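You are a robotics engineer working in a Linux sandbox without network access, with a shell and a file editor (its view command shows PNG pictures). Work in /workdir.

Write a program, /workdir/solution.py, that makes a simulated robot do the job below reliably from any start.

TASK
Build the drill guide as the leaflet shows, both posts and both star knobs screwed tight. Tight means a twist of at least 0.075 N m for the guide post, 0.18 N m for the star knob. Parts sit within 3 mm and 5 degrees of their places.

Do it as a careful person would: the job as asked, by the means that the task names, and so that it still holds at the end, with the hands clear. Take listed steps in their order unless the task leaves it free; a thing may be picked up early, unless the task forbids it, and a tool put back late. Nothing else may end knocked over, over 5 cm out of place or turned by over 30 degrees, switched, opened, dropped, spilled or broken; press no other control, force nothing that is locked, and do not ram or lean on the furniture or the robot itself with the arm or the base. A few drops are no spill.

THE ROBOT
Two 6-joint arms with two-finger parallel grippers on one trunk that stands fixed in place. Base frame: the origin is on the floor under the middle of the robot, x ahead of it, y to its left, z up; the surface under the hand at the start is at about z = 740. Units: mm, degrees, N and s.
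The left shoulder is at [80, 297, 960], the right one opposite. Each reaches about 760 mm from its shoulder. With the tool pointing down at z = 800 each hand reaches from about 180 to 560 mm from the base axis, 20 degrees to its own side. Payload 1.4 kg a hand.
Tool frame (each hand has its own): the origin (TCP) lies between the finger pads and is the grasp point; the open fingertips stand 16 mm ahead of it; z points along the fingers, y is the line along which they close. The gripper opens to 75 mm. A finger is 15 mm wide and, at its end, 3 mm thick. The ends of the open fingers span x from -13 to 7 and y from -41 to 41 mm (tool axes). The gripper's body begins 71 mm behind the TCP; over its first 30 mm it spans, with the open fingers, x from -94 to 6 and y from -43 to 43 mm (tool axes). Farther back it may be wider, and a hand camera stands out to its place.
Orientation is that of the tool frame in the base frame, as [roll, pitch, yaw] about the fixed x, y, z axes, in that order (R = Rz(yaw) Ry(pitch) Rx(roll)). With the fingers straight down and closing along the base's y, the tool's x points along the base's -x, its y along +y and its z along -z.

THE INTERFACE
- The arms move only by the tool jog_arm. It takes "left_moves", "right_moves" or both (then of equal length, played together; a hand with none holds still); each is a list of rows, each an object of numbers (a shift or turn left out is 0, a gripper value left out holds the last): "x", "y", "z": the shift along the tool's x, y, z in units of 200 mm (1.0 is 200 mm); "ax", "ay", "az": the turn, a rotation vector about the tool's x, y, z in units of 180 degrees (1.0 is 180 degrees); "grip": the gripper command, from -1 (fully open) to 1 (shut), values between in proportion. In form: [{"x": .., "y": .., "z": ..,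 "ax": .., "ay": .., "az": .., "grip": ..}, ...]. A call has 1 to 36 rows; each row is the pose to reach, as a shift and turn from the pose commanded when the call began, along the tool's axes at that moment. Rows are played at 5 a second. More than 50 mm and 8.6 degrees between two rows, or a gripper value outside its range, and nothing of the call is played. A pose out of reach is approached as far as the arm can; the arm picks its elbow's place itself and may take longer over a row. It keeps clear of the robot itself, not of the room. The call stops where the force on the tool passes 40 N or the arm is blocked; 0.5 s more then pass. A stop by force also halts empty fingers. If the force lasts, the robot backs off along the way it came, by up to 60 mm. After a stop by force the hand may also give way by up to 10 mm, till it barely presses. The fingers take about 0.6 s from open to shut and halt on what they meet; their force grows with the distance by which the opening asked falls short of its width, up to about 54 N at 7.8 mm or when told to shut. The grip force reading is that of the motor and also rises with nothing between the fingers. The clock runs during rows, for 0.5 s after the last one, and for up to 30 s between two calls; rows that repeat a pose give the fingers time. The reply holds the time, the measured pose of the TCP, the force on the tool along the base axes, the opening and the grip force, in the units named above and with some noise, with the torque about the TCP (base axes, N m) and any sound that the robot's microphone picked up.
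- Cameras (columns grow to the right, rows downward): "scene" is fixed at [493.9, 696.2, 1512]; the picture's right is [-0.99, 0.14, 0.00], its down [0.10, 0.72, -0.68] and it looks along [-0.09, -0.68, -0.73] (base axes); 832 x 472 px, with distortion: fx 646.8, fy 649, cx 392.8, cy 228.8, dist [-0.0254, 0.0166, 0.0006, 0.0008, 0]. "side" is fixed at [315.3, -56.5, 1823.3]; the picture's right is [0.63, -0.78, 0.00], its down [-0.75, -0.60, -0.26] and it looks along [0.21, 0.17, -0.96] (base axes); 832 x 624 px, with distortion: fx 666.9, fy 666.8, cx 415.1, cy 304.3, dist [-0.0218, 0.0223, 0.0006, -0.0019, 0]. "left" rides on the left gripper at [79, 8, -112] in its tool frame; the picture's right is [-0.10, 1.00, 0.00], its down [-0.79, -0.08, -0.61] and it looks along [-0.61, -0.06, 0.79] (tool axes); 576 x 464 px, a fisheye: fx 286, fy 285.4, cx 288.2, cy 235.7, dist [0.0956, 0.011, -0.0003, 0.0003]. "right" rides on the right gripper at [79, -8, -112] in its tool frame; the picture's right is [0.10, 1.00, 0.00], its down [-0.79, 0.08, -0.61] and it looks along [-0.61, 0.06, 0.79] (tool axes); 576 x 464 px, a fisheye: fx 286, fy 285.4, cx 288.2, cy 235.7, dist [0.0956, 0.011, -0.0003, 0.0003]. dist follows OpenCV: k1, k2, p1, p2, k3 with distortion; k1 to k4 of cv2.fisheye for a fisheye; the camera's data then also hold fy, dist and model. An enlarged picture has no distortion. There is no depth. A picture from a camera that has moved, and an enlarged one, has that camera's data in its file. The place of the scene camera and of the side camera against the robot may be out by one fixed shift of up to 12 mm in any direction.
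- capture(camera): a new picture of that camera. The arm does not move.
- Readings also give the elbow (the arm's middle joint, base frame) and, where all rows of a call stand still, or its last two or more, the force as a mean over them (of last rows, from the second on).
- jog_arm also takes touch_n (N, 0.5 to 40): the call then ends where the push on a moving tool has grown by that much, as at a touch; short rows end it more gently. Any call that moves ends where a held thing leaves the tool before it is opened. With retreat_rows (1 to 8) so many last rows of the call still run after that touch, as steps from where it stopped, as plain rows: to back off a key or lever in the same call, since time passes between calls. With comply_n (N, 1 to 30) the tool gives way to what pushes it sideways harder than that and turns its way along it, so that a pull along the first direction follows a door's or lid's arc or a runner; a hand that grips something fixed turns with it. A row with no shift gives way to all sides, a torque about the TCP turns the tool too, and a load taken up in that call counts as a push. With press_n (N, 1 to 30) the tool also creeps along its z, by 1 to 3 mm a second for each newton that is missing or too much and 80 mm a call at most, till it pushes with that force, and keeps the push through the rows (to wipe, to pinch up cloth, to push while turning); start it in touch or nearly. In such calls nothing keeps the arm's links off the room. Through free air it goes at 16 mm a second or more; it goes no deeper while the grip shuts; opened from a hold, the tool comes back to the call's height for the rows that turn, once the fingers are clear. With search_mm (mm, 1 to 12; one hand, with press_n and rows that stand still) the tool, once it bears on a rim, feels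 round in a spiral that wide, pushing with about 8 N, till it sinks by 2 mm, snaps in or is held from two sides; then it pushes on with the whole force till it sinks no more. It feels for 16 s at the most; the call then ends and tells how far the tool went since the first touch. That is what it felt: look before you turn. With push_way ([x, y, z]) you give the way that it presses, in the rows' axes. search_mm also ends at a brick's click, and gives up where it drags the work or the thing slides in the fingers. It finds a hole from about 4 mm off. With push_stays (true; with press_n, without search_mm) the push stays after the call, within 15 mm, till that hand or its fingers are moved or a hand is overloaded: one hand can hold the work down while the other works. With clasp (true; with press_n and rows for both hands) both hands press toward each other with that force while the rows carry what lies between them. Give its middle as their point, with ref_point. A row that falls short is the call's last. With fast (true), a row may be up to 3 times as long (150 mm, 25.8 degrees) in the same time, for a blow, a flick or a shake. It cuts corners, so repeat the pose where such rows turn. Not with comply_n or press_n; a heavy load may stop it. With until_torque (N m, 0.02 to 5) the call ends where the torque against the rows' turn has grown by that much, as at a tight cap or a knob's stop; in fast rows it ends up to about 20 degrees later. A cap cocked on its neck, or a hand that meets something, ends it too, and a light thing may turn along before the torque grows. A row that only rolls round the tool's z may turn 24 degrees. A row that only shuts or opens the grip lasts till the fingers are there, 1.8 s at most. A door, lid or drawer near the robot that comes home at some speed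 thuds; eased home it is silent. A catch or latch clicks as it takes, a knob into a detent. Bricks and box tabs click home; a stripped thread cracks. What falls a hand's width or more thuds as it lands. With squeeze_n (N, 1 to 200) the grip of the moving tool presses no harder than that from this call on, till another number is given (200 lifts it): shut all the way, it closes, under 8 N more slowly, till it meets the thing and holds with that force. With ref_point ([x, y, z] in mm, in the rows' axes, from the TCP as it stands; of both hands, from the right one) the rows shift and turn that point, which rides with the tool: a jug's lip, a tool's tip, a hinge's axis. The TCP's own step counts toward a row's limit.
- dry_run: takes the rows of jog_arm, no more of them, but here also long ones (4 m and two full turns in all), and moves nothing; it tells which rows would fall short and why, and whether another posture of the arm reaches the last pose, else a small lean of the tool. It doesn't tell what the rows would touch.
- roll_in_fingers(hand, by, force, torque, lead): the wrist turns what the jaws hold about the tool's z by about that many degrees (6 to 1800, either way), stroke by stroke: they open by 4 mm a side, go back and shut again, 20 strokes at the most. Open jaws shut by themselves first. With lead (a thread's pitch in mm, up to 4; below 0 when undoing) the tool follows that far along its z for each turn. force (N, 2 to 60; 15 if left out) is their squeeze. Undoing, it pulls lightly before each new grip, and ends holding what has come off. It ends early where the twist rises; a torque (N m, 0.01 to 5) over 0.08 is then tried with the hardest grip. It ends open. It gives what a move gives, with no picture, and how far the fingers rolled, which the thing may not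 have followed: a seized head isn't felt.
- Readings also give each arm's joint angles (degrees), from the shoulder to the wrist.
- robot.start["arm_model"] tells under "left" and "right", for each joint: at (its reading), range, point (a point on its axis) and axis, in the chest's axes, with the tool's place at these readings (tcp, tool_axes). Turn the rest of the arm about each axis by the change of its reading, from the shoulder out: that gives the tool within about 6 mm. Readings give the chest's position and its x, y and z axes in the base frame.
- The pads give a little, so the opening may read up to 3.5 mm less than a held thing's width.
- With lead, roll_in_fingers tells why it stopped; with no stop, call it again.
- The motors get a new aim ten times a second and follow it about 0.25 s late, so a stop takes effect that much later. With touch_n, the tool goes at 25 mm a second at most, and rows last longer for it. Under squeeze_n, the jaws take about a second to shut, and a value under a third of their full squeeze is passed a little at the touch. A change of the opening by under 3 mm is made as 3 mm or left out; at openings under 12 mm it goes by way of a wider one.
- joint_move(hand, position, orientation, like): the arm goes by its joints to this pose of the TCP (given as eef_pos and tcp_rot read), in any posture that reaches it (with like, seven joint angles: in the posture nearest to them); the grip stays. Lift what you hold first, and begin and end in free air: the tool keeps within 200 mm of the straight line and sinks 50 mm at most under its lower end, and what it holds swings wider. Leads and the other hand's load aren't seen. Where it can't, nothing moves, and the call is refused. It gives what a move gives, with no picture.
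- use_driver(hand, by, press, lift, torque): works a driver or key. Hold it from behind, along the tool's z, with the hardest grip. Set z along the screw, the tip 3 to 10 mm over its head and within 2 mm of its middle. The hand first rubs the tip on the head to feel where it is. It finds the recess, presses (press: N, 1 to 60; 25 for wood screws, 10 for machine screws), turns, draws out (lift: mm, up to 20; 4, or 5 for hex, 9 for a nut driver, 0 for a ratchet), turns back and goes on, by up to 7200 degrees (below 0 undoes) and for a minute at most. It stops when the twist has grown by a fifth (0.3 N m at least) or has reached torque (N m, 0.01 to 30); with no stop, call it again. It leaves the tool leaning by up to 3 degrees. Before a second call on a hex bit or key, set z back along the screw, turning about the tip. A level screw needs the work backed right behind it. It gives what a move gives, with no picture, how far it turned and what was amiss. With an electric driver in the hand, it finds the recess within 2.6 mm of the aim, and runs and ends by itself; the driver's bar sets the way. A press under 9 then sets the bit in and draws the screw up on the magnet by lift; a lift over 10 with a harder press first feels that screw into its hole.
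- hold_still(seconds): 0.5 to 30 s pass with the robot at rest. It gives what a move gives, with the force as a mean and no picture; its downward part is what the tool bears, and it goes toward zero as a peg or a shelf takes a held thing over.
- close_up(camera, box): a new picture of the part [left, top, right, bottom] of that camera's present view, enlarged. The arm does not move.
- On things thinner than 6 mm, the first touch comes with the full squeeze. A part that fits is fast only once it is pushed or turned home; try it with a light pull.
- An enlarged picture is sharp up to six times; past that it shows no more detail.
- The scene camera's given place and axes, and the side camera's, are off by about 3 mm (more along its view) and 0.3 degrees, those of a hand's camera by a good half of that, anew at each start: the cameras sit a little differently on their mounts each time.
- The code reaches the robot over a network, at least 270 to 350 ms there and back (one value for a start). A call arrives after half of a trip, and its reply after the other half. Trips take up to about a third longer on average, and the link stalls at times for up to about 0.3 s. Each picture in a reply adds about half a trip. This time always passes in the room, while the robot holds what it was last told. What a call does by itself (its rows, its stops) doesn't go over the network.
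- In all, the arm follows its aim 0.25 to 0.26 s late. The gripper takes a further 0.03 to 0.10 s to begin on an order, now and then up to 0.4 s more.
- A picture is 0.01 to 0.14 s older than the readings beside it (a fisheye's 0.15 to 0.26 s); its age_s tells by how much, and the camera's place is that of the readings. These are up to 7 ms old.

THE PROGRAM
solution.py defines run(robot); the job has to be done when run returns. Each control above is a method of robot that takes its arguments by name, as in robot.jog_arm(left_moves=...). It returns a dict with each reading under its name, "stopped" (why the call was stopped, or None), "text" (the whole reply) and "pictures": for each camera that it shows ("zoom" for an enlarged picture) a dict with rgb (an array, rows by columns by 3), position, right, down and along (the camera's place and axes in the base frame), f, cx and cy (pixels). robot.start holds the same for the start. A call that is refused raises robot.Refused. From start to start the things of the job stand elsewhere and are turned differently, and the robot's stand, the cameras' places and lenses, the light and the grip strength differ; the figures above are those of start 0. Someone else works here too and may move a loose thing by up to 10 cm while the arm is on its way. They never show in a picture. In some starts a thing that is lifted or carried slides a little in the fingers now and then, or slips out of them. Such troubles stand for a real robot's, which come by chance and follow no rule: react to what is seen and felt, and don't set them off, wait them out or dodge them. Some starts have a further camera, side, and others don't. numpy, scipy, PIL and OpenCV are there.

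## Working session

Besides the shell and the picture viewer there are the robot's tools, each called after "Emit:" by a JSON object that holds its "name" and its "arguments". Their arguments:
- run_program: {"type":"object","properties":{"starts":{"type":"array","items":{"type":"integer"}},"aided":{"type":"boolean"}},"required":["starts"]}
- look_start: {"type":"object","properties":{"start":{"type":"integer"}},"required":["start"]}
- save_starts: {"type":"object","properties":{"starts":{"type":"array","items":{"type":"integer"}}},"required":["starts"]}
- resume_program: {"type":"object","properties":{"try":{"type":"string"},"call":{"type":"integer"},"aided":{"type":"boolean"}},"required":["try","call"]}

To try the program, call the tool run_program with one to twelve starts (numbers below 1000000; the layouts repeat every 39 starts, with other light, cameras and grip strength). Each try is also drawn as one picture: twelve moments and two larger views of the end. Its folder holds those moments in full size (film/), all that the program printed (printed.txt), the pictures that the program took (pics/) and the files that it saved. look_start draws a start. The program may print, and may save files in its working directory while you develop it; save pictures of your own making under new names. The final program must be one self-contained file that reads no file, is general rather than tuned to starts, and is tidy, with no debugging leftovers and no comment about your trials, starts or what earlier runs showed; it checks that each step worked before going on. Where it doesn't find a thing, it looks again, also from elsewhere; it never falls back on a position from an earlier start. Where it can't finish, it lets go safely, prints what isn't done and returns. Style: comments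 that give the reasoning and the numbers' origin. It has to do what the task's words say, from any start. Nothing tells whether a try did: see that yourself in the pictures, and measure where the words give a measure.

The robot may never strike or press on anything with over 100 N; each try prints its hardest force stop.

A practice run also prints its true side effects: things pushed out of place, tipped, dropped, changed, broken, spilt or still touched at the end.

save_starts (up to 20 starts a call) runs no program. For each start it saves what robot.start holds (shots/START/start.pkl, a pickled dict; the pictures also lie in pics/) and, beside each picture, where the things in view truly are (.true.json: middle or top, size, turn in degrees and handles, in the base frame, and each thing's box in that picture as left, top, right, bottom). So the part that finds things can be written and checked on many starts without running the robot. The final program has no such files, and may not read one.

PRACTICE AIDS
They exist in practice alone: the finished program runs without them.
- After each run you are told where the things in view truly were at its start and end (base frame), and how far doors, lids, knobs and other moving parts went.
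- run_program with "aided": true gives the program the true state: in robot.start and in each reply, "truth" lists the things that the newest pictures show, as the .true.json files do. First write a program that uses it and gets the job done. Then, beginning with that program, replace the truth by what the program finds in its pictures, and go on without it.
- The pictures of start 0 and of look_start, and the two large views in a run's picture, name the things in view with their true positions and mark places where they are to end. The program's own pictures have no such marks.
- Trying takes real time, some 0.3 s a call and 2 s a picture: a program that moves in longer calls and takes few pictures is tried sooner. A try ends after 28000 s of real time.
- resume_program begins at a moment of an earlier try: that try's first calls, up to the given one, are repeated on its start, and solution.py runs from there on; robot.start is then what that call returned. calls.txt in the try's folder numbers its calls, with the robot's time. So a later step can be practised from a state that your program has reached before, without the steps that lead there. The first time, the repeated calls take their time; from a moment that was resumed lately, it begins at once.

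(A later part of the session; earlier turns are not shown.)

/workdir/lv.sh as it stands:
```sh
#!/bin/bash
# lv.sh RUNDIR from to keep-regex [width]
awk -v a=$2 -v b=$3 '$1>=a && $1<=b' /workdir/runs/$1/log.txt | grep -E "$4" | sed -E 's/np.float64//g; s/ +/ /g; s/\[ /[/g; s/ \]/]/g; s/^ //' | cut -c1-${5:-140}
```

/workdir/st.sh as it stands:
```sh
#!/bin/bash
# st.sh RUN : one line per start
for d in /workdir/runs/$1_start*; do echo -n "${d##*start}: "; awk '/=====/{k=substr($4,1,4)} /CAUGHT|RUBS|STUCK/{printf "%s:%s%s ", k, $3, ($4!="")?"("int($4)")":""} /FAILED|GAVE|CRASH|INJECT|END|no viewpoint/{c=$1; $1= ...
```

```bash
cd /workdir; sed -n 291,553p src/e_hands.py
```

```text
        stable = LYING.get(part.kind, 0) * (lean(T) > 45)
        if 5 < abs(lean(T) - stable) < 40 and part.shape.period != 180:     # let go at a slant, it tips
            T = part.shape.resting(apply(T, part.shape.bounds[0]), heading(T[:, 2]) + 90, stable)
        part.put(None, T, np.zeros(6))
        part.loosen(spread(4, 0.1, 0.05, 3 * bool(part.shape.period)) if lean(T) < 25 else spread(6, 1, 1.5, 8))
        self.back_off(arm, part, 50)
        if not self.look(arm, [part], border=25, doubts=(8,)):
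            raise Lost(part)
        self.tell(part)  # DBG

    def carry(self, part, poses):
        """Takes the part to the first of the poses on the table that a hand can bring it to, turned
        about its own axis in any way that leaves it the same. False if there is none."""
        grip, two_sided = SHIFTING_GRIPS[part.kind], part.shape.period == 180
        takes = self.takes(part, grip, False)
        for T in poses:
            @functools.cache
            def leaving(arm, *hold):
                tool = T @ grip.way(*hold)      # a round part can be turned so that the fingers open level
                return self.ease_of_taking(arm, part, grip, tool) if two_sided or abs(tool[2, 1]) < 0.15 else -np.inf

            _, arm, way, turn = self.plan(part, grip, takes, leaving, (0, 180) if two_sided else ALL_ROUND)
            if arm:
                self.note("relay", *self.planned, "to", T[:3, 3], "%.0f" % lean(T))  # DBG
                self.grasp(arm, part, grip, way)
                self.set_down(arm, T @ spun(turn))
                return True
        return False

    # Putting ---------------------------------------------------------------------------------

    def guides(self, place):
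        """The parts of the work that show best where the place is."""
        kinds = ("base", "post", "yoke") if place.mouths[0][2, 3] > POST_LENGTH else ("base", "insert")
        return [t for t in self.family(place.base) if t.kind in kinds]

    def put(self, arm, place):
        """Brings the held part over its place, lines it up by both hands' cameras, lowers it and lets go."""
        part, base, helper, guides = arm.held, place.base, self.other(arm), self.guides(place)
        # After a try that failed, the hand comes from a somewhat other side.
        ease, turn = max((self.ease_of_putting(part, place, arm, spun(turn) @ inv(part.local))
                          + self.random.normal(0, min(place.tries, 1)), turn) for turn in place.turns)
        place.tries += 1
        if ease == -np.inf or (place.tries > 2 and part.missed):
            self.set_down(arm, arm.source)
            raise Failed("the %s lay too badly in the fingers" % part.kind)

        def target():
            """If the part keeps landing on the rim, the pictures err to one side; so the next tries are
            1 mm back, ahead, to the left and to the right, as the hand points."""
            way = -unit(arm.pose[:3, 0] * [1, 1, 0])
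            ahead, left = ((0, 0), (0, 0), (-1, 0), (1, 0), (0, 1), (0, -1))[place.stuck % 6]
            return shift(*(ahead * way + left * cross(UP, way))) @ place.pose @ spun(turn)

        def goal(height):
            return shift(z=height) @ target() @ inv(part.local)

        def tell(tag):  # DBG
            T = inv(place.pose @ spun(turn)) @ part.pose  # DBG
            self.note("  " + tag, T[:3, 3], rotvec(T) / DEG, "F", arm.force, "gap", arm.gap)  # DBG

        def aside():
            """The worst sideways miss of the part at the mouths."""
            T = inv(target()) @ part.pose
            ends = np.array([(mouth[0, 3] - place.local[0, 3], 0, place.under) for mouth in place.mouths])
            return norm((apply(T, ends) - ends)[:, :2]).max()

        def above():
            return place.miss(part)[1]

        def overview(looking):
            """Whether the work was seen."""
            found = [t for eye in looking for t in self.look(eye, guides + [part], border=20, doubts=(4, 12))]
            return any(t in guides for t in found)

        def line_up(gate, play):
            self.settle(arm, goal(gate + 9), 1.5, apply(part.local, place.under * UP), pace=0.3)
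            if gate == place.entry:
                for eye, points in itertools.product(eyes, place.watched()):
                    self.look(eye, guides + [part], points, 20, (3,))
            tell("seen")  # DBG
            # A joint that reverses sticks for a while and bends the path. So every correction is
            # made on the way down, and the hand goes up again if the last one is not enough.
            for height in (6, 3.8, 2.4, 1.2, 9, 6, 3.8, 2.4, 1.2):
                self.move(arm, goal(gate + height), pace=0.3)
                self.note("    step", height, "%.2f %.2f" % (aside(), above() - gate))  # DBG
                if above() < gate + 3.5 and aside() < play / 2:
                    break
            tell("hover")  # DBG

        self.travel(arm, goal(place.entry + 22))
        if not self.check_hold(arm):
            raise Failed("the %s can't be made out in the fingers" % part.kind)
        base.doubt(1)
        eyes, seen = [arm], overview([arm])
        postures = [arm.posture(goal(h), -10) for h in (place.entry, max(place.entry - 100, 0))]
        at_work = [solid for q in postures if q is not None for solid in arm.solids(q)]
        if self.watch_from_aside(helper, np.vstack(place.watched()), guides + [part], at_work):
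            eyes.append(helper)
            seen |= overview([helper])
        if not seen:
            raise Lost(base)
        lowest = place.thread
        if place.followed:
            # The hand can follow only until the top of a post nears the gripper.
            lowest, close = place.gates[-1][0] - 6, self.touched(part, place)
            while lowest > 0 and (q := arm.posture(goal(lowest - 2), 2)) is not None and self.room(arm, q, None, 10, close) > 7:
                lowest -= 2
        deepest = lowest - 8 * (lowest <= place.thread)     # a part that is taken home is pressed there
        gates = list(place.gates)
        for attempt in itertools.count():
            gate, play = gates[0]
            line_up(gate, play)
            self.lower(arm, goal(gates[1][0] + 14 if gates[1:] else deepest))
            tell("down")  # DBG
            if gates[1:] and above() < gate - 8:
                gates, place.stuck = gates[1:], 0
                continue
            if place.falls and not gates[1:]:
                # If it has caught on the post's shoulder, it tips in once it is free.
                self.note("  CAUGHT" if above() > gate - 4 else "  passed")  # DBG
                if above() > gate - 4:
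                    self.move(arm, shift(z=2) @ arm.pose, pace=0.3)
                break
            base.doubt(1 + aside() / 2)
            part.doubt(1)
            seen = overview(eyes)
            tell("checked")  # DBG
            if (seen and not gates[1:] and above() < max(gate - 5, (gate + lowest) / 2)
                    and aside() < 4 and place.miss(part)[2] < 4):
                if above() > lowest + 3:
                    # It is in, and rubs: the hand goes to where the part now points, and pushes harder.
                    # What is still short of home after that slides there once it is let go.
                    self.note("  RUBS", above())  # DBG
                    self.move(arm, goal(above()), pace=0.3)
                    self.lower(arm, goal(deepest), 10)
                    tell("pushed")  # DBG
                break
            self.note("  STUCK", above())  # DBG
            astray = aside() > 4
            place.stuck += 1
            if not seen or astray or attempt > 7:
                self.move(arm, shift(z=max(place.entry + 22 - above(), 0)) @ arm.pose, pace=0.3)
                raise Failed("the %s would not go in" % part.kind) if seen else Lost(base)
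            self.move(arm, shift(z=max(gate + 12 - above(), 0)) @ arm.pose, pace=0.3)
            base.doubt(0.7)
            part.doubt(0.7)
        self.release(arm)
        part.put(base, place.local @ shift(z=place.thread) @ spun(turn), np.zeros(6))
        base.doubt(1)
        self.back_off(arm, part)
        self.confirm(place, part, eyes)

    def confirm(self, place, part, eyes):
        """Looks whether the part that was let go has settled in its place, or hangs at a gate."""
        poses = [part.local] + [shift(z=gate - place.thread) @ part.local for gate, _ in place.gates if gate > 15]
        sigma = spread(0.7, 1.5, 1.5, 2 * bool(part.shape.period))
        points = np.vstack([apply(place.base.pose @ T, part.shape.skin) for T in poses[:1] + poses[-1:]])
        views = [self.picture(eye, points, 25) for eye in eyes]
        for view in views:
            self.fit(view, self.guides(place), doubts=(4,))
        supports = []
        for T in poses:
            with self.belief.trial():
                part.put(place.base, T, sigma)
                supports.append(sum(part.support for view in views if self.fit(view, [part])))
        part.put(place.base, poses[np.argmax(supports)], sigma)
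        for view in views:
            self.fit(view, [part])
        off, above, tilt = place.miss(part)
        self.note("released", supports, np.array(place.miss(part)), self.true(part))  # DBG
        if not any(supports):
            lost = Lost(part, "is not in its place")
            self.forget(part)
            raise lost
        if off > 3 or above > place.thread + 3 or tilt > 6:
            raise Failed("the %s has not settled in its place" % part.kind)
        place.part, part.fitted = part, True

    # Screwing --------------------------------------------------------------------------------

    def sweep(self, arm, place):
        """The best strokes round the part's axis: their score, tilt, first azimuth and length."""
        part, grip, best = place.part, GRIPS[place.kind], (0, 0, 0, 0)
        close = [part] + [t for t in self.family(place.base) if t.kind == "yoke"]
        for tilt in TILTS[:5]:
            poses = [shift(*place.pose[:3, 3]) @ grip.way(a, tilt) for a in ALL_ROUND]
            postures = [arm.posture(T) for T in poses]
            free = [q is not None and arm.posture(self.stand_off(part, T)) is not None and arm.bend(q) > 35 * DEG
                    and self.room(arm, q, grip.opening, 16, close, True, part) > 15 for T, q in zip(poses, postures)]
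            for i in np.flatnonzero(free):
                n = 0
                while n < 16 and free[i - n - 1]:
                    n += 1
                roll = abs(postures[i - n // 2][5])
                best = max(best, (10 * n - 2.5 * abs(tilt - 10) - 10 * roll, tilt, 10 * i, 10 * n))
        return best

    def screw(self, place, pitch, tight, squeeze):
        """Turns the part clockwise, stroke by stroke, until it is home and the fingers slip on it."""
        part, grip = place.part, GRIPS[place.kind]
        (_, tilt, first, span), arm = max(((self.sweep(arm, place), arm) for arm in self.arms), key=lambda s: s[0])
        self.note("sweep", arm.side, tilt, first, span)  # DBG
        if span < 30:
            raise Failed("no room to turn the %s" % part.kind)
        helper, guides = self.other(arm), [t for t in self.family(place.base) if t.kind in ("base", "yoke")]

        def way(turned):
            return shift(*place.pose[:2, 3], part.pose[2, 3]) @ grip.way(first - turned, tilt)

        def arc(start, end):
            return [arm.as_read(way(a)) for a in np.linspace(start, end, 2 + int(abs(end - start) / 7.9))[1:]]

        def stroke(length, **options):
            """Grips, turns, lets go and goes back. Returns how far it turned before a stop, or None."""
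            place.base.doubt(1.2)
            self.belief.loosen(part, spread(0.05, 0.4, 0.1, 30 * bool(part.shape.period)))
            if not self.look(arm, guides + [part], doubts=(5,)):
                self.back_off(arm, part)
                raise Lost(place.base)
            self.settle(arm, way(0), 1.2, TIP, pace=0.5)
            self.set_gap(arm, 0, squeeze_n=squeeze, rest=0)
            if not grip.holds(arm.gap):
                self.set_gap(arm, grip.opening)
                self.back_off(arm, part)
                raise Failed("the fingers did not close on the %s" % part.kind)
            before = arm.pose
            stopped = self.jog(arm, arc(0, length), rest=0, press_n=8, push_way=(-arm.read[2, :3]).tolist(), **options)
            turned = -difference(before, arm.pose)[5] / DEG
            self.note("stroke", squeeze, "%.0f" % turned, bool(stopped), self.reply[arm.side + "_wrist_torque"][2], "dz %.1f" % (arm.pose[2, 3] - before[2, 3]), "gap", arm.gap, "left %.2f" % place.miss(part)[1], self.true(part), self.true(place.base))  # DBG
            self.jog(arm, [arm.aim] + arc(turned, 0), grip.opening, rest=0)
            part.local = part.local @ shift(z=-np.clip(place.miss(part)[1], 0, pitch * turned / 360)) @ spun(-turned)
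            return turned if stopped else None

        def is_home():
            """Twice the twist may also stop the hand early in the thread, so the height is measured anew."""
            self.belief.loosen(part, spread(0, 1.5, 0, 0))
            for eye in eyes:
                self.look(eye, guides + [part], foot, 20, (4,))
            self.note("  home?", place.miss(part)[1], part.support)  # DBG
            return place.miss(part)[1] < 2

        self.park(helper)
        self.travel(arm, self.stand_off(part, way(0)), grip.opening)
        at_work = [solid for a in np.linspace(0, span, 7) for solid in arm.solids(arm.posture(way(a), -10))]
        foot = apply(place.pose, list(itertools.product((-16, 16), (-16, 16), (-5, 25))))
        eyes = [arm] + [helper] * self.watch_from_aside(helper, foot, guides + [part], at_work)
        stops = 0
        for _ in range(int(1.5 * place.thread / pitch * 360 / span) + 5):
            turned = stroke(span, until_torque=tight)
            stops = 0 if turned is None else stops + 1 if turned < 45 else 1
            if stops >= 2 and is_home():
                break
        else:
            if not is_home():
                self.back_off(arm, part)
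                raise Failed("the %s does not go down its thread" % part.kind)
        # The torque reading is too rough to trust alone. Fingers that slip at this squeeze give
        # about twice the twist that is asked, and the thread bears much more.
        for _ in range(2):
            stroke(min(span, 65 if grip.lobes else 40))
        self.back_off(arm, part)
        self.note("screwed", np.array(place.miss(part)), self.true(part))  # DBG
```

```bash
cd /workdir; cat src/f_job.py; cat dev/x13.py
```

```text
# ---------------------------------------------------------------------------------------------
# The job
# ---------------------------------------------------------------------------------------------

POST_TOP = BOSS_TOP - POST_FOOT + POST_LENGTH
SHOULDER = BOSS_TOP - POST_FOOT + POST_SHOULDER
# The pitch in mm, the rise of the twist that ends a stroke in N m, and the squeeze in N. The task
# asks for 0.075 and 0.18 N m.
THREADS = {"post": (1.5, 0.1, 40), "knob": (1.0, 0.2, 24)}
# Here both hands reach the tops of both posts with the fingers nearly upright.
WORK_SPOT = np.array([360.0, 0.0])


class Job(Hands):
    def __init__(self, robot):
        super().__init__(robot)
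        self.steps = []

    @staticmethod
    def leaflet(base):
        """The leaflet's steps, in their order. The play at a gate includes the chamfers."""
        both = (-POST_X, POST_X)
        return ([Place(base, "insert", 0, POCKET_FLOOR, [(16, 1.9)]), Place(base, "bush", 0, 9, [(29, 2.0)])]
                + [Place(base, "post", x, BOSS_TOP - POST_FOOT, [(BOSS_TOP, 1.7)], thread=4.8) for x in both]
                + [Place(base, "seat", x, BOSS_TOP, [(POST_TOP, 4), (SHOULDER, 1.2)]) for x in both]
                + [Place(base, "spring", x, BOSS_TOP + 14, [(POST_TOP, 4), (SHOULDER, 2)]) for x in both]
                + [Place(base, "carriage", 0, 46, [(POST_TOP, 3.5), (SHOULDER, 1.5)], both, under=49),
                   Place(base, "yoke", 0, SHOULDER + 0.7, [(POST_TOP, 0.9)], both)]
                + [Place(base, "knob", x, SHOULDER + 16.7, [(POST_TOP, 1.0)], thread=6.3) for x in both])

    def persist(self, action, *arguments, tries=8):
        """Does a step, and begins it anew after a trouble; what was lost is sought first."""
        lost = None
        for left in reversed(range(tries)):
            try:
                if lost:
                    self.search(lost.kind, lost.near)
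                return action(*arguments)
            except Failed as trouble:
                self.note("FAILED", trouble)  # DBG
                if not left:
                    raise
                print("Trying again:", trouble)
                lost = trouble if isinstance(trouble, Lost) else None

    def free_room(self, part, T, enough):
        """How far the part, in the pose T, would be from all other things."""
        return clearance([(part.shape, T)], [(t.shape, t.pose) for t in self.things if t is not part], enough)

    def draw_base_near(self):
        """Sets the bare base square before the robot, where there is room round it."""
        if not self.of_kind("base"):
            self.search("base", WORK_SPOT)
        base = self.of_kind("base")[0]

        def cost(T):
            askew = np.arcsin(abs(T[0, 0])) / DEG
            return norm(T[:2, 3] - WORK_SPOT) + askew + 3 * (35 - self.free_room(base, T, 35))

        poses = [base.shape.resting(WORK_SPOT + (x, y), turn, 0) for x in range(-40, 61, 20)
                 for y in range(-60, 61, 20) for turn in (75, 90, 105)]
        T = min((T for T in poses if self.free_room(base, T, 35) > 15), key=cost, default=base.pose)
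        self.note("spot", T[:2, 3], heading(T[:, 0]), cost(T), cost(base.pose))  # DBG
        for arm in self.arms:
            if arm.held:
                return self.set_down(arm, T @ spun(180 * (base.pose[:3, 0] @ T[:3, 0] < 0)))
        if cost(T) < cost(base.pose) - 25:
            self.carry(base, [T])

    def rearrange(self, part, plan):
        """Lays a part that can't be built in as it lies somewhere handier: upright if a hand can do
        that, and else where the plan for it is best. The table leaves the hand about 85 degrees to
        swing through, so a part that is upside down is laid on its side first."""
        standing = {"post": (), "carriage": (), "spring": (0,), "bush": (0,)}.get(part.kind, (0, 10, 18))
        spots = []
        for arm in sorted(self.arms, key=lambda a: norm(a.shoulder - part.middle)):
            side = np.sign(arm.shoulder[1])
            points = [np.array([x, side * y]) for x in range(280, 521, 40) for y in range(160, 481, 40)]
            spot = max(points, key=lambda p: self.free_room(part, part.shape.resting(p, 0, 0), 150)
                       - norm(p - [420, side * 300]) / 4)
            spots.append((spot, heading(arm.shoulder[:2] - spot) + 90))

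        def poses(tilt):
            found = [part.shape.resting(spot, azimuth + turn, tilt)
                     for spot, azimuth in spots for turn in range(0, 360, 45 if tilt else 360)]
            return [T for T in found if self.free_room(part, T, 12) > 10]

        def prospect(T):
            with self.belief.trial():
                part.put(None, T, np.zeros(6))
                return plan(part)[0]

        if lean(part.pose) > 135:
            return self.carry(part, (T for tilt in (90, 100, 108) for T in poses(tilt)))
        return (self.carry(part, (T for tilt in standing for T in poses(tilt)))
                or lean(part.pose) > 45 and self.carry(part, sorted(poses(LYING[part.kind]), key=prospect, reverse=True)))

    def fetch(self, place):
        """Returns the arm that holds a part for the place, picking one up if need be."""
        for arm in self.arms:
            if arm.held:
                return arm
        grip = GRIPS[place.kind]

        @functools.cache
        def leaving(part, arm, *hold):
            return self.ease_of_putting(part, place, arm, grip.way(*hold))

        def plan(part):
            return self.plan(part, grip, self.takes(part, grip, True), functools.partial(leaving, part), place.turns)

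        # A part is laid elsewhere once if the hold on it would be very poor, and again if there is none.
        for least in (-30, -np.inf, -np.inf, None):
            if not self.loose(place.kind):
                self.search(place.kind, place.pose[:3, 3])
            parts = self.loose(place.kind)
            # One that hangs in the work has to be dealt with first.
            parts = [part for part in parts if part.root is place.base] or parts
            (score, arm, way, _), part = max(((plan(part), part) for part in parts), key=lambda pair: pair[0][0])
            arm and plan(part) and self.note("plan", *self.planned)  # DBG
            if least is None or score > least or not self.rearrange(part, plan):
                break
        if arm is None:
            raise Lost(part, "can't be brought to its place from where it seems to be")
        self.grasp(arm, part, grip, way)
        return arm

    def build_in(self, place):
        if place.part is None:
            self.put(self.fetch(place), place)
        if place.thread:
            self.screw(place, *THREADS[place.kind])
        place.done = True

    def build(self):
        self.persist(self.survey, tries=2)
        self.persist(self.draw_base_near, tries=5)
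        self.steps = self.leaflet(self.of_kind("base")[0])
        for place in self.steps:
            self.note("=====", place.kind)  # DBG
            self.persist(self.build_in, place)

    def clear_away(self):
        """Puts back what a hand still holds, or else sets it down where it is, and takes both hands away."""
        for arm in self.arms:
            with contextlib.suppress(Failed):
                if arm.held:
                    self.set_down(arm, arm.source)
            with contextlib.suppress(Failed):
                if part := arm.held:
                    self.lower(arm, shift(z=TABLE - arm.pose[2, 3]) @ arm.pose)
                    self.release(arm)
                    part.hand_over(None)
                    self.back_off(arm, part, 50)
            with contextlib.suppress(Failed):
                self.park(arm)


def run(robot):
    job = Job(robot)
    try:
        job.build()
    except Failed as trouble:
        print("Stopped:", trouble)
    job.clear_away()
    undone = [place.kind for place in job.steps if not place.done] if job.steps else ["the whole guide"]
    print("Not done: " + ", ".join(undone) if undone else "The drill guide is built.")
"""Chosen steps of the job; practises recovery by opening the hand on the way."""
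from dbg import *
import traceback,resource,json
class J(Dev,Job):
    drop=False; cut=None
    def call(s,name,**kw):
        if s.cut is not None and name=='jog_arm':
            key=[k for k in kw if k.endswith('_moves')][0]; rows=kw[key]; k=int(s.cut*(len(rows)-2)); s.cut=None
            arm=s.arms[key[0]=='r']; rows=[dict(r,grip=-1.0 if i>=k else 1.0) for i,r in enumerate(rows[:k+3])]
            super().call(name,**{key:rows+rows[-1:]*6}); arm.aim=arm.read
            part=arm.held; lost=Lost(part,'was dropped'); arm.held=None; s.forget(part)
            s.note('INJECT drop',part.kind,lost.near); raise lost
        return super().call(name,**kw)
    def put(s,arm,place):
        if s.drop: s.drop=False; s.cut=s.rng.uniform(0.1,1)
        super().put(arm,place)
    def screw(s,place,*a):
        if place.kind in s.cfg['screw']: super().screw(place,*a)
    def build(s):
        n=os.path.basename(os.getcwd()).split('start')[1]
        s.cfg=json.load(open('/workdir/dev/plans.json'))[n]; s.rng=np.random.default_rng(int(n)+s.cfg.get('seed',0))
        s.persist(s.survey,tries=2); s.persist(s.draw_base_near,tries=5); s.steps=s.leaflet(s.of_kind('base')[0])
        for i in s.cfg['steps']:
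            place=s.steps[i]; s.note('=====',place.kind); s.drop=i in s.cfg['drop']
            try: s.persist(s.build_in,place,tries=s.cfg.get('tries',6))
            except Failed as e:
                s.note('GAVE UP',e); s.clear_away()
                if place.kind in s.cfg['screw'] or place.kind=='insert' and 0: return
                for t in s.loose(place.kind)[:1]: t.fitted=True
def run(robot):
    s=J(robot); s.truth=robot.start.get('truth',{}); t0=time.time()
    try:
        try: s.build()
        except Failed as e: s.note('GAVE UP',e)
        s.clear_away()
    except Exception: s.note('CRASH',traceback.format_exc())
    s.note('END',sum(p.done for p in s.steps),'real %.0f cpu %.0f rss %d'%(time.time()-t0,time.process_time(),resource.getrusage(0).ru_maxrss/1000))
```

```bash
cd /workdir; ./st.sh 031 1100; cat dev/dbg.py
```

```text
21: [83 INJECT drop insert [361.89 26.51 789.97]] [83 insert was dropped] [167 INJECT drop bush [398.65 34.74 808.51]] [167 bush was dropped] [201 no viewpoint] bush:STUCK(18) [220 bush would not go in] [223 no viewpoint] [247 things have moved round post] [264 INJECT drop post [401.14 -13.58 882.27]] [264 post was dropped] post:STUCK(14) post:STUCK(14) post:STUCK(14) post:STUCK(14) post:STUCK(14) [399 post would not go in] post:STUCK(14) [425 post would not go in] post:STUCK(14) [451 post would not go in] post:STUCK(14) post:STUCK(14) [498 post would not go in] [498 GAVE UP post would not go in] [522 INJECT drop post [432.19 -59.77 931.55]] [522 post was dropped] [532 post is no longer where it was] [543 things have moved round post] post:STUCK(9) post:RUBS(8) [599 END 3 real 933 cpu 74 rss 222] post
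22: [61 INJECT drop insert [319.94 41.21 830.02]] [61 insert was dropped] [111 INJECT drop bush [487.24 46.67 821.52]] [111 bush was dropped] [152 bush is nowhere to be seen] [152 bush can't be brought to its place from where i] [162 bush can't be brought to its place from where i] [201 bush is nowhere to be seen] [201 bush can't be brought to its place from where i] [201 GAVE UP bush can't be brought to its place from] [215 INJECT drop post [530.79 60.74 908.38]] [215 post was dropped] [268 INJECT drop post [373.67 94.26 873.1 ]] [268 post was dropped] [274 post can't be brought to its place from where i] [295 post slipped out of fingers] [299 post can't be brought to its place from where i] [303 post can't be brought to its place from where i] [307 post can't be brought to its place from where i] [307 GAVE UP post can't be brought to its place from] [308 END 2 real 632 cpu 92 rss 222] post
23: [57 INJECT drop insert [339.21 21.11 813.17]] [57 insert was dropped] [76 insert can't be made out in fingers] [83 insert lay too badly in fingers] [97 no viewpoint] inse:STUCK(8) inse:STUCK(8) inse:STUCK(7) inse:STUCK(8) inse:STUCK(7) inse:STUCK(7) inse:STUCK(8) inse:STUCK(8) inse:STUCK(7) [175 insert would not go in] [182 insert lay too badly in fingers] [196 no viewpoint] [220 INJECT drop bush [395.33 9.1 809.59]] [220 bush was dropped] [225 bush can't be brought to its place from where i] bush:STUCK(0) [287 INJECT drop post [539.05 134.56 909.47]] [287 post was dropped] [336 left hand met something] [349 INJECT drop post [400.29 225.95 870.04]] [349 post was dropped] [370 post is no longer where it was] [376 post is no longer where it was] [382 post is no longer where it was] [388 post is no longer where it was] [388 GAVE UP post is no longer where it was] [389 END 3 real 747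 cpu 95 rss 223] post
24: [64 INJECT drop insert [384.68 81.97 823.18]] [64 insert was dropped] [117 INJECT drop bush [432.96 68.96 812.42]] [117 bush was dropped] bush:RUBS(9) [165 INJECT drop post [441.74 68.38 892.2 ]] [165 post was dropped] [223 post can't be brought to its place from where i] [249 post is no longer where it was] [265 INJECT drop post [330.67 211.33 926.95]] [265 post was dropped] [282 post is no longer where it was] [295 post is no longer where it was] [307 post is no longer where it was] [307 GAVE UP post is no longer where it was] [308 END 3 real 607 cpu 72 rss 222] post
25: [82 INJECT drop insert [405.4 34.02 791.12]] [82 insert was dropped] [132 INJECT drop bush [577.83 2.47 810.76]] [132 bush was dropped] [135 bush can't be brought to its place from where i] [138 bush can't be brought to its place from where i] [141 bush can't be brought to its place from where i] [144 bush can't be brought to its place from where i] [147 bush can't be brought to its place from where i] [147 GAVE UP bush can't be brought to its place from] [160 INJECT drop post [505.57 68.47 902.56]] [160 post was dropped] [214 post is no longer where it was] [222 post is no longer where it was] [263 INJECT drop post [393.13 212.71 833.09]] [263 post was dropped] [270 post is no longer where it was] [276 post is no longer where it was] [282 post is no longer where it was] [282 GAVE UP post is no longer where it was] [283 END 2 real 661 cpu 101 rss 237] post
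26: [254 INJECT drop seat [419.73 87.02 953.68]] [254 seat was dropped] [331 INJECT drop seat [376.78 233.83 868.51]] [331 seat was dropped] [398 INJECT drop spring [454.48 248.61 901.68]] [398 spring was dropped] [453 INJECT drop spring [390.69 77.99 977.77]] [453 spring was dropped] [459 things have moved round spring] [528 INJECT drop carriage [383.74 -16.25 956.29]] [528 carriage was dropped] [553 carriage is no longer where it was] [568 carriage did not come between fingers] [583 carriage did not come between fingers] [596 carriage did not come between fingers] [613 carriage did not come between fingers] [613 GAVE UP carriage did not come between fingers] [619 things have moved round yoke] [635 INJECT drop yoke [ 396.7 -116.22 958.76]] [635 yoke was dropped] [687 INJECT drop knob [340.45 -81.08 966.56]] [687 knob was dropped] [723 knob can't be brought to its place from where i] [726 knob can't be brought to its place from where i] [729 knob can't be brought to its place from where i] [740 knob can't be brought to its place from where i] [742 knob can't be brought to its place from 
27: [244 INJECT drop seat [409.39 5.73 939.14]] [244 seat was dropped] [318 INJECT drop seat [382.87 211.15 871.65]] [318 seat was dropped] [389 INJECT drop spring [314.52 87.18 914.69]] [389 spring was dropped] [441 INJECT drop spring [479.98 208.31 935.95]] [441 spring was dropped] [497 INJECT drop carriage [372.21 0.35 958.13]] [497 carriage was dropped] [551 carriage is nowhere to be seen] [600 carriage is nowhere to be seen] [653 carriage is nowhere to be seen] [705 carriage is nowhere to be seen] [757 carriage is nowhere to be seen] [757 GAVE UP carriage is nowhere to be seen] [776 INJECT drop yoke [384.91 -30.02 964.35]] [776 yoke was dropped] [839 INJECT drop knob [ 469.66 -301.27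 894.95]] [839 knob was dropped] [916 INJECT drop knob [ 383.95 -330.63 956.25]] [916 knob was dropped] [960 knob can't be brought to its place from where i] [977 knob can't be brought to its place from where i] [993 knob can't be brought to its place from where i] [1009 knob can't be brought to its place from where i] [1027 knob can't be brought to its place from where i] [1027 GAVE UP knob can't be bro
29: [254 INJECT drop seat [511.33 143.42 860.23]] [254 seat was dropped] [329 INJECT drop seat [364. 196.29 893.99]] [329 seat was dropped] [356 seat is nowhere to be seen] [382 seat is nowhere to be seen] [411 seat is nowhere to be seen] [437 seat is nowhere to be seen] [463 seat is nowhere to be seen] [463 GAVE UP seat is nowhere to be seen] [479 INJECT drop spring [416.17 33.46 946.63]] [479 spring was dropped] [529 INJECT drop spring [430.9 124.64 959.89]] [529 spring was dropped] [590 INJECT drop carriage [539.63 -96.78 914.13]] [590 carriage was dropped] [655 carriage is no longer where it was] [660 carriage is no longer where it was] [665 carriage is no longer where it was] [670 carriage is no longer where it was] [675 carriage is no longer where it was] [675 GAVE UP carriage is no longer where it was] [698 INJECT drop yoke [ 497.58 -146.84 872.8 ]] [698 yoke was dropped] [774 INJECT drop knob [ 387.85 -165.37 913.87]] [774 knob was dropped] [838 knob can't be brought to its place from where i] [857 knob can't be brought to its place from where i] [877 knob can't be brought to its
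30: [240 INJECT drop seat [468.89 207.57 898.69]] [240 seat was dropped] [298 things have moved round seat] [309 INJECT drop seat [358.84 239.25 884.6 ]] [309 seat was dropped] [335 seat is nowhere to be seen] [361 seat is nowhere to be seen] [387 seat is nowhere to be seen] [415 seat is nowhere to be seen] [415 GAVE UP seat is nowhere to be seen] [430 INJECT drop spring [491.85 137.38 899.08]] [430 spring was dropped] [487 INJECT drop spring [318.31 136.84 982.05]] [487 spring was dropped] [538 INJECT drop carriage [406.45 39.94 960.31]] [538 carriage was dropped] [587 carriage is nowhere to be seen] [634 carriage is nowhere to be seen] [681 carriage is nowhere to be seen] [729 carriage is nowhere to be seen] [773 carriage is nowhere to be seen] [773 GAVE UP carriage is nowhere to be seen] [792 INJECT drop yoke [371.95 35.81 961.24]] [792 yoke was dropped] [843 INJECT drop knob [ 395.05 -122.27 907.84]] [843 knob was dropped] [901 INJECT drop knob [567.63 -83.61 904.78]] [901 knob was dropped] [940 END 8 real 1810 cpu 230 rss 229] knob
31: [42 base slipped out of fingers] [263 INJECT drop seat [365.05 -78.45 963.03]] [263 seat was dropped] [335 INJECT drop seat [ 342.03 -396.4 839.49]] [335 seat was dropped] [419 INJECT drop spring [316.49 -21.91 994.08]] [419 spring was dropped] [475 INJECT drop spring [340.09 94.52 960.6 ]] [475 spring was dropped] [523 INJECT drop carriage [415.23 -66.8 953.2 ]] [523 carriage was dropped] [545 carriage is no longer where it was] [579 carriage is no longer where it was] [607 carriage is no longer where it was] [631 carriage did not come between fingers] [648 carriage did not come between fingers] [648 GAVE UP carriage did not come between fingers] [661 INJECT drop yoke [ 413.82 -213.79 912.43]] [661 yoke was dropped] [723 INJECT drop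 knob [ 426.58 -258.73 866.72]] [723 knob was dropped] [776 INJECT drop knob [ 402.57 -214.84 896.41]] [776 knob was dropped] [832 END 9 real 1678 cpu 190 rss 227] knob
import sys; sys.path.insert(0,'/workdir/dev')
from core import *
import pickle,time
np.set_printoptions(suppress=True,linewidth=200,precision=2)
KIND={'drill guide base':'base','centre insert':'insert','spring seat':'seat','top yoke':'yoke','chuck carriage':'carriage','star knob':'knob','return spring':'spring','guide post':'post','drill bush':'bush','post rack':'rack','carriage rest':'rest'}
def overlay(view,things,blockers,path=None,k=2,col=(0,255,0),img=None):
    if img is None:
        g=(view.rgb/255.)**0.7*255
        img=cv2.resize(g.astype(np.uint8),None,fx=k,fy=k,interpolation=cv2.INTER_CUBIC)
    for t in things:
        if t.kind=='rest': continue
        try: px=Fit(view,t,lambda:blockers(t)).outline(spacing=4)[0]
        except Exception as e: continue
        for x,y in px[view.within(px,0)]:
            cv2.circle(img,(int((x+.5)*k),int((y+.5)*k)),1 if k>1 else 0,col,-1)
    if path: cv2.imwrite(path,img[...,::-1])
    return img

import os
class Dev:
    """Mixed into the job in practice runs."""
    _log=None; _n=0; calls=0; clock=0; truth={}; DRAW=True
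    def note(s,*a):
        if Dev._log is None: Dev._log=open('log.txt','w')
        print('%3d %5.0f'%(s.calls,s.clock),*[np.round(x,2) if isinstance(x,(float,np.ndarray,list)) and not (isinstance(x,list) and x and not isinstance(x[0],float)) else x for x in a],file=Dev._log,flush=True)
    def call(s,name,**kw):
        r=super().call(name,**kw); s.calls+=1; s.clock=r.get('clock',s.clock)
        if r.get('stopped'): s.note('   STOP',name,r['stopped'][:110])
        for line in r['text'].split('\n'):
            if name not in('capture','close_up') and not line.startswith(('left','right','chest','clock','stopped')): s.note('   TEXT',line[:150])
        if 'truth' in r:
            s.truth=r['truth']; s.watch_truth()
        s.reply=r
        return r
    _last={}
    def watch_truth(s):
        # logs things that moved or tipped while no hand held their kind
        for kind in set(KIND.values()):
            now=[x for x in s.truth if KIND.get(x['name'])==kind]
            old=Dev._last.setdefault(kind,[])
            held=any(a.held and a.held.kind==kind for a in s.arms)
            for x in now:
                c=np.array(x['centre'])
                near=[o for o in old if norm(np.array(o['centre'])-c)<4 and abs((o.get('tilt') or 0)-(x.get('tilt') or 0))<8]
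                if not near:
                    if not held and len(old)>=COUNTS.get(kind,1): s.note('   TRUTH moved',kind,x['centre'],'tilt',x.get('tilt'),'yaw',x['yaw'])
                    old.append(x)
                else: near[0].update(x) if held else None
    def draw(s,view,things,found):
        if not s.DRAW: return
        bl=lambda t:s.blockers(view.arm,t)
        img=overlay(view,found,bl,k=1); img=overlay(view,[t for t in things if t not in found],bl,k=1,col=(255,0,255),img=img)
        os.makedirs('ov',exist_ok=True); Dev._n+=1; cv2.imwrite('ov/%04d_%s%d.jpg'%(s.calls,view.arm.side[0],Dev._n%10),img[...,::-1],[1,92])
    def tell(s,t):
        c=apply(t.pose,t.shape.bounds[0]); tr=[x for x in s.truth if KIND.get(x['name'])==t.kind]
        x=min(tr,key=lambda x:norm(np.array(x['centre'])-c)) if tr else None
        s.note('  ',t.kind,'believed',c,'foot %.1f lean %.1f'%(t.pose[2,3],lean(t.pose)),*(['true',x['centre'],x['foot_top_z'],x.get('tilt'),x['yaw']] if x else []))
    def true(s,t):
        c=apply(t.pose,t.shape.bounds[0]); tr=[x for x in s.truth if KIND.get(x['name'])==t.kind]
        x=min(tr,key=lambda x:norm(np.array(x['centre'])-c)) if tr else None
        return x and '%s z%d t%s y%d'%([int(v) for v in x['centre'][:2]],x['foot_top_z'][0],x.get('tilt'),x['yaw'])
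    def checkpoint(s,tag):
        r,s.robot=s.robot,None; rep,s.reply=getattr(s,'reply',None),None
        pickle.dump(s.__dict__,open('ck_%s.pkl'%tag,'wb')); s.robot=r; s.reply=rep; s.note('CHECKPOINT',tag,'call',s.calls)
    @classmethod
    def restore(cls,robot,run,tag):
        s=cls.__new__(cls); s.__dict__.update(pickle.load(open(f'/workdir/runs/{run}/ck_{tag}.pkl','rb'))); s.robot=robot; return s
    def from_truth(s):
        for t in s.robot.start['truth']:
            if t['name'] in KIND:
                s.things.append(Thing(s.belief,KIND[t['name']],None,shift(*t['centre'][:2],t['foot_top_z'][0])@spun(t['yaw']),spread(1.5,.1,.05,1*bool(SHAPES[KIND[t['name']]].period)) if KIND[t['name']]!='post' else spread(1,.3,1,0)))
        g=lambda k:[t for t in s.things if t.kind==k]
        if not g('rest'): s.things.append(Thing(s.belief,'rest',None,shift(z=-14)@g('carriage')[0].pose,spread(1,.1,.05,1)))
        for t in g('post')+g('bush'): t.hand_over(g('rack')[0])
        g('carriage')[0].hand_over(g('rest')[0])
```

```bash
cd /workdir; ./st.sh 030 300; ./lv.sh 031_start23 349 390 'relay|plan|FAILED|believed|try post|TRUTH|at grasp|closed|STOP' 170 | head -60
```

```text
10: [457 carriage slipped out of fingers] [464 carriage can't be brought to its place from whe] [467 carriage can't be brought to its place from whe] [470 carriage can't be brought to its place from whe] [473 carriage can't be brought to its place from whe] [476 carriage can't be brought to its place fr
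11: [474 carriage is no longer where it was] [484 carriage can't be brought to its place from whe] [486 carriage can't be brought to its place from whe] [488 carriage can't be brought to its place from whe] [490 carriage can't be brought to its place from whe] [492 carriage can't be brought to its place
12: [767 END 12 real 2239 cpu 97 rss 236] knob
13: [115 post slipped out of fingers] [222 post is no longer where it was] [236 left hand met something] [245 left hand met something] [253 left hand met something] [259 left hand met something] [267 left hand met something] [273 left hand met something] [281 left hand met something] [281 GAVE UP left h
15: [267 right hand met something] [339 INJECT drop seat [325.32 -11.59 961.69]] [341 seat was dropped] [380 seat can't be brought to its place from where i] [386 seat can't be brought to its place from where i] [392 seat can't be brought to its place from where i] [398 seat can't be brought to its plac
17: [93 INJECT drop insert [457.1 -15.45 799.59]] [95 insert was dropped] [106 insert is no longer where it was] [162 bush is no longer where it was] [214 bush can't be brought to its place from where i] [279 bush did not come between fingers] [330 bush can't be brought to its place from where i] [362 b
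20: [79 INJECT shift rack bush 50 [616.26 272.74 757.06] [85 things have moved round bush] [132 INJECT drop post [446.87 24.91 888.39]] [134 post was dropped] [171 post can't be brought to its place from where i] [182 post can't be brought to its place from where i] [184 post can't be brought to its pla
28: [668 things have moved round knob] [809 END 12 real 2257 cpu 90 rss 237] knob
4: [53 base slipped out of fingers] [87 things have moved round insert] post:STUCK(14) post:STUCK(14) post:STUCK(12) post:STUCK(13) post:STUCK(15) [255 post would not go in] post:STUCK(15) [276 post would not go in] post:STUCK(13) post:STUCK(15) [310 post would not go in] post:STUCK(13) post:STUCK(13) 
8: spri:STUCK(151) [444 spring would not go in] [446 spring can't be made out in fingers] [448 spring can't be made out in fingers] [450 spring can't be made out in fingers] [452 spring can't be made out in fingers] [454 spring can't be made out in fingers] [456 spring can't be made out in fingers] [45
349 525 FAILED the post was dropped
352 528 try post [482.59 252.08] 90 0.31
352 528 try post [301.6 254.02] 90 0.31
355 532 try post [492.15 251.47] 90 0.44
355 532 try post [311.28 258.22] 90 0.33
358 536 try post [562.91 247.48] 90 0.00
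358 536 try post [382.17 257.33] 90 0.00
361 540 try post [546.26 250.85] 90 0.00
361 540 try post [365.26 250.99] 90 0.00
362 540 try post [685.84 125.76] 90 0.00
366 549 try post [540.65 251.54] 90 0.75
366 549 try post [359.65 252.07] 90 0.58
366 549 post believed [404.3 249.82 748.29] foot 748.0 lean 89.8 true [400. 248. 746.] [740. 752.] 90 -93.0
366 549 relay post left -3.32 (90, -96, 30, 0) to [260.37 351.66 746.] 90
370 560 FAILED the post is no longer where it was
373 564 relay post left -3.29 (90, -96, 30, 0) to [260.37 351.66 746.] 90
376 572 FAILED the post is no longer where it was
379 576 relay post left -3.28 (90, -96, 30, 0) to [260.37 351.66 746.] 90
382 585 FAILED the post is no longer where it was
385 589 relay post left -3.28 (90, -96, 30, 0) to [260.37 351.66 746.] 90
388 597 FAILED the post is no longer where it was
```

```bash
cd /workdir; sed -n 1,330p src/b_vision.py
```

```text
# ---------------------------------------------------------------------------------------------
# Pictures
# ---------------------------------------------------------------------------------------------

class Lens:
    """Turns points in a camera's frame into pixels and back."""

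    def __init__(self, picture):
        self.height, self.width = picture["rgb"].shape[:2]
        self.f = np.array([picture["f"], picture.get("fy", picture["f"])])
        self.centre = np.array([picture["cx"], picture["cy"]])
        self.fisheye = picture.get("model") == "fisheye"
        self.k = picture.get("dist")

    def stretch(self, angle):
        return np.polyval(np.r_[self.k[::-1], 1], angle * angle)

    def project(self, points):
        if self.fisheye:
            out = np.hypot(points[:, 0], points[:, 1]) + 1e-9
            angle = np.arctan2(out, points[:, 2])
            flat = points[:, :2] * (angle * self.stretch(angle) / out)[:, None]
        else:
            flat = points[:, :2] / np.maximum(points[:, 2:], 1e-3)
        return flat * self.f + self.centre

    def rays(self, pixels):
        flat = (np.array(pixels, float) - self.centre) / self.f
        if not self.fisheye:
            return unit(np.c_[flat, np.ones(len(flat))])
        angle = out = norm(flat) + 1e-9
        for _ in range(12):
            angle = out / self.stretch(angle)
        return np.c_[flat * (np.sin(angle) / out)[:, None], np.cos(angle)]

    def within(self, pixels, border=4):
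        return ((pixels > border) & (pixels < [self.width - border, self.height - border])).all(1)


def camera_pose(picture):
    u, _, v = np.linalg.svd(np.array([picture["right"], picture["down"], picture["along"]]).T)
    return pose(u @ v, picture["position"])


def chest_pose(readings):
    return pose(np.array(readings["chest axes"]).T, readings["chest position"])


class View(Lens):
    """A picture from a hand's camera, prepared for finding edges and colours in it."""

    WAYS = 12   # edge directions told apart
    # The parts' tints, as log(red / green) and log(blue / green) less those of the table. Taken
    # against the table, they depend little on the light and the camera's colour cast.
    TINTS = {"teal": (-0.64, 0.29), "red": (0.69, 0.14), "orange": (0.36, -0.35), "yellow": (0.0, -0.58)}

    def __init__(self, picture, arm):
        super().__init__(picture)
        self.arm = arm
        self.rgb = picture["rgb"]
        self.image = cv2.GaussianBlur(self.rgb.astype(np.float32), (0, 0), 0.7)
        # The logarithm gives an edge in the gripper's shadow the same strength as one in light.
        self.log = np.log(cv2.GaussianBlur(self.image, (0, 0), 1.0) + 12)
        self.slopes = [cv2.Sobel(self.log, -1, *order) / 8 for order in ((1, 0), (0, 1))]
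        self.maps = {}
        self.tint = self.log[..., [0, 2]] - self.log[..., [1]]

    def reduced(self, factor):
        """The same view with fewer pixels."""
        rgb = cv2.resize(self.rgb, None, fx=factor, fy=factor, interpolation=cv2.INTER_AREA)
        (f, fy), (cx, cy) = self.f * factor, (self.centre + 0.5) * factor - 0.5
        model = "fisheye" if self.fisheye else None
        return View({"rgb": rgb, "f": f, "fy": fy, "cx": cx, "cy": cy, "dist": self.k, "model": model}, self.arm)

    def on_level(self, pixels, z):
        """Where the rays of these pixels reach that height; far away if they never do."""
        camera = self.arm.camera.pose
        rays = self.rays(pixels) @ camera[:3, :3].T
        return camera[:3, 3] + rays * ((z - camera[2, 3]) / np.minimum(rays[:, 2], -0.01))[:, None]

    def pixels_of(self, points):
        return self.project(apply(inv(self.arm.camera.pose), points))

    def painted(self, colour):
        """Which pixels have that colour. Black plastic and steel both show as small dark grey spots;
        steel may also mirror the ceiling, and then is only bluer than the wood round it."""
        tint = self.tint - self.arm.table_tint
        if colour not in self.TINTS:
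            size = int(55 * self.f[0] / (self.arm.camera.pose[2, 3] - TABLE))     # 55 mm on the table
            patch = np.ones((size, size), np.uint8)
            spots = cv2.morphologyEx(self.log.mean(2), cv2.MORPH_BLACKHAT, patch) > 0.35
            if colour == "steel":
                spots |= cv2.morphologyEx(tint[..., 1].clip(0), cv2.MORPH_TOPHAT, patch) > 0.13
            return spots & (tint[..., 1] > 0) & (np.abs(tint[..., 0]) < 0.25)
        tints = np.array(list(self.TINTS.values()))
        along = tint @ unit(tints).T
        i = list(self.TINTS).index(colour)
        return (along.argmax(2) == i) & (along[..., i] > 0.5 * norm(tints[i]))

    def edge_map(self, way):
        """From 0 to 1: how clearly an edge with this normal passes each pixel."""
        if way not in self.maps:
            c, s = np.cos(way * np.pi / self.WAYS), np.sin(way * np.pi / self.WAYS)
            gx, gy = self.slopes
            across, along = gx * c + gy * s, gy * c - gx * s
            clear = (np.sqrt(np.einsum("ijk,ijk->ij", across, across))
                     - np.sqrt(np.einsum("ijk,ijk->ij", along, along))).clip(0).astype(np.float32)
            self.maps[way] = cv2.GaussianBlur(clear / (clear + 0.04), (0, 0), 1.5)
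        return self.maps[way]

    def match(self, pixels, normals, reach):
        """The mean edge strength under an outline, for every shift of it up to reach pixels."""
        total = np.zeros((2 * reach + 1, 2 * reach + 1), np.float32)
        ways = np.round(np.arctan2(normals[:, 1], normals[:, 0]) / np.pi * self.WAYS).astype(int)
        for (x, y), way in zip(np.round(pixels).astype(int) - reach, ways % self.WAYS):
            patch = self.edge_map(way)[max(y, 0):max(y + 2 * reach + 1, 0),
                                       max(x, 0):max(x + 2 * reach + 1, 0)]
            top, left = max(-y, 0), max(-x, 0)
            total[top:top + patch.shape[0], left:left + patch.shape[1]] += patch
        return total / len(pixels)

    def nearest_edges(self, pixels, normals, reach):
        """For each point, the offset along its normal to the likeliest edge, and its clarity."""
        steps = np.arange(-reach - 2, reach + 3)
        sideways = normals[:, ::-1] * [-1, 1]
        profiles = []
        for aside in (-1.5, 0, 1.5):
            grid = (pixels + aside * sideways)[:, None] + steps[:, None] * normals[:, None]
            profiles.append(cv2.remap(self.image, grid.astype(np.float32), None, cv2.INTER_LINEAR,
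                                      borderMode=cv2.BORDER_REPLICATE))
        mean = sum(profiles) / 3
        slope = norm(mean[:, 2:] - mean[:, :-2]) / 2
        before, here, after = slope[:, :-2], slope[:, 1:-1], slope[:, 2:]
        curve = np.minimum(before - 2 * here + after, -1e-6)
        offset = steps[2:-2] + np.clip(0.5 * (before - after) / curve, -0.5, 0.5)
        # An edge that crosses the profile at a slant belongs to something else.
        slant = norm(profiles[2] - profiles[0])[:, 2:-2] / 3
        strength = (here - slant).clip(0) * (here >= before) * (here > after)
        strength /= strength + 1.0 + 0.01 * norm(mean[:, 2:-2])
        best = (np.sqrt(here) * strength * np.exp(-0.5 * (offset / (0.6 * reach)) ** 2)).argmax(1)
        rows = np.arange(len(pixels))
        return offset[rows, best], strength[rows, best]


# ---------------------------------------------------------------------------------------------
# What the robot believes: one Kalman filter over the arms' errors and the places of all things
# ---------------------------------------------------------------------------------------------

class Belief:
    """The covariance of all estimates. Each owner keeps its own mean and takes corrections."""

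    def __init__(self):
        self.cov = np.zeros((0, 0))
        self.rows = {}

    def reset(self, owner, sigma):
        """Gives the owner's estimate these errors, unrelated to any other. Sigma is a vector, or
        a matrix with one independent error in each column."""
        if owner not in self.rows:
            self.rows[owner] = slice(len(self.cov), len(self.cov) + len(sigma))
            self.cov = np.pad(self.cov, (0, len(sigma)))
        rows = self.rows[owner]
        self.cov[rows] = self.cov[:, rows] = 0
        self.loosen(owner, sigma)

    def saved(self):
        return self.cov.copy(), dict(self.rows), [dict(vars(owner)) for owner in self.rows]

    def restore(self, saved):
        self.cov, self.rows, states = saved
        for owner, state in zip(self.rows, states):
            vars(owner).update(state)

    @contextlib.contextmanager
    def trial(self):
        """Whatever is learnt or added within this is forgotten again."""
        saved = self.saved()
        yield
        self.restore(saved)

    def forget(self, owner):
        gone = self.rows.pop(owner)
        self.cov = np.delete(np.delete(self.cov, gone, 0), gone, 1)
        size = gone.stop - gone.start
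        for other, rows in self.rows.items():
            if rows.start > gone.start:
                self.rows[other] = slice(rows.start - size, rows.stop - size)

    def loosen(self, owner, sigma):
        rows = self.rows[owner]
        sigma = np.diag(sigma) if np.ndim(sigma) == 1 else sigma
        self.cov[rows, rows] += sigma @ sigma.T

    def correct(self, change):
        for owner, rows in self.rows.items():
            if change[rows].any():
                owner.correct(change[rows])


class Frame:
    """An uncertain pose that rides on a parent: an arm, another frame, or the room (None)."""

    def __init__(self, belief, parent, local, sigma):
        self.belief = belief
        self.put(parent, local, sigma)

    def put(self, parent, local, sigma):
        self.parent, self.local = parent, local
        self.belief.reset(self, sigma)

    def correct(self, change):
        self.local = self.local @ step(change)

    @property
    def pose(self):
        return self.local if self.parent is None else self.parent.pose @ self.local

    def hand_over(self, parent):
        """From now on it rides on this parent; what is known of its place stays the same."""
        local = self.pose if parent is None else inv(parent.pose) @ self.pose
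        change = np.eye(len(self.belief.cov))
        change[self.belief.rows[self]] = self.sway()
        if parent is not None:
            change[self.belief.rows[self]] -= adjoint(inv(local)) @ parent.sway()
        self.belief.cov = change @ self.belief.cov @ change.T
        self.parent, self.local = parent, local

    def sway(self):
        """How the frame moves, in its own axes, with each of the filter's unknowns."""
        if self.parent is None:
            J = np.zeros((6, len(self.belief.cov)))
        else:
            J = adjoint(inv(self.local)) @ self.parent.sway()
        J[:, self.belief.rows[self]] += np.eye(6)
        return J


def spread(across, up, tilt, yaw):
    """The six errors of a frame, from mm and degrees."""
    return np.array([across, across, up, tilt * DEG, tilt * DEG, yaw * DEG])


class Thing(Frame):
    def __init__(self, belief, kind, parent, local, sigma):
        super().__init__(belief, parent, local, sigma)
        self.kind = kind
        self.support = 0.0      # the share of its edges that the last look found
        self.missed = False     # it should have shown well in the last look, and did not
        self.proof = 0.0        # its best support so far; each look that misses it takes some away
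        self.fitted = False     # it is built into the guide

    @property
    def shape(self):
        return SHAPES[self.kind]

    @property
    def middle(self):
        return apply(self.pose, self.shape.bounds[0])

    @property
    def root(self):
        """The thing itself, or what it stands in."""
        return self.parent.root if isinstance(self.parent, Thing) else self

    def loosen(self, sigma):
        """Adds errors that are meant in the room's axes, about the thing's middle."""
        self.belief.loosen(self, adjoint(inv(self.pose) @ shift(*self.middle)) * sigma)

    def doubt(self, mm):
        """It may have gone about that far: over the table, or in the plane of the fingers' pads."""
        root = self.root
        if root.parent is None:
            root.loosen(spread(mm, 0, 0, 0.6 * mm * (root.shape.period > 0 or lean(root.pose) > 10)))
            if root.kind == "rack" and self.kind == "post":     # it stands loosely in its hole
                self.belief.loosen(self, spread(0, 0, 1, 0))
        else:
            sigma = np.r_[mm, 0.15, mm, np.array([0.3, 1.7 * mm, 0.6]) * DEG]
            self.belief.loosen(root, adjoint(inv(root.local) @ shift(*TIP)) * sigma)
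            self.belief.loosen(root, spread(0, 0, 0, mm * bool(root.shape.period)))


class Kinematics:
    """The arm's six joints, from the model that the robot gives."""

    JOINTS = [0, 1, 3, 4, 5, 6]     # the third of the seven readings belongs to no joint
    LEAST_BEND = 15 * DEG           # with a straighter elbow the arm can't be steered

    def __init__(self, model, chest):
        def column(name):
            return np.array(model[name], float)[self.JOINTS]

        self.axes = unit(column("axis")) @ chest[:3, :3].T
        self.points = apply(chest, column("point"))
        self.rest, self.limits = column("at") * DEG, column("range") * DEG
        u, _, v = np.linalg.svd(np.array(model["tool_axes"]).T)
        self.tool = chest @ pose(u @ v, model["tcp"])
        self.shoulder = self.points[0]
        # The last two axes meet in a point that lies in the plane of the arm.
        self.wrist = self.points[5] + self.axes[5] * ((self.points[4] - self.points[5]) @ self.axes[5])

    def forward(self, q):
        """The tool's pose, and each joint's axis and a point on it."""
        R, p = np.eye(3), np.zeros(3)
        axes, points = np.empty((6, 3)), np.empty((6, 3))
        for i in range(6):
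            axes[i], points[i] = R @ self.axes[i], R @ self.points[i] + p
            R = R @ rot(self.axes[i] * (q[i] - self.rest[i]))
            p = points[i] - R @ self.points[i]
        return pose(R, p) @ self.tool, axes, points

    @staticmethod
    def jacobian(T, axes, points):
        return np.r_[np.cross(axes, T[:3, 3] - points).T, axes.T]

    def bend(self, q):
        """How far the elbow is from straight."""
        upper, fore = self.points[2] - self.points[1], self.points[3] - self.points[2]
        return q[2] - self.rest[2] + angle_about(self.axes[1], upper, fore)

    def swing_for(self, goal):
        """The first joint's turn from its rest for a pose of the tool."""
        wrist = apply(goal @ inv(self.tool), self.wrist)
        return angle_about(self.axes[0], self.wrist - self.shoulder, wrist - self.shoulder)

    def solve(self, goal):
        """The joint angles for a pose of the tool, elbow up; None if it is too far. The limits are
        not looked at."""
        def turned(axis, angle, point):
```

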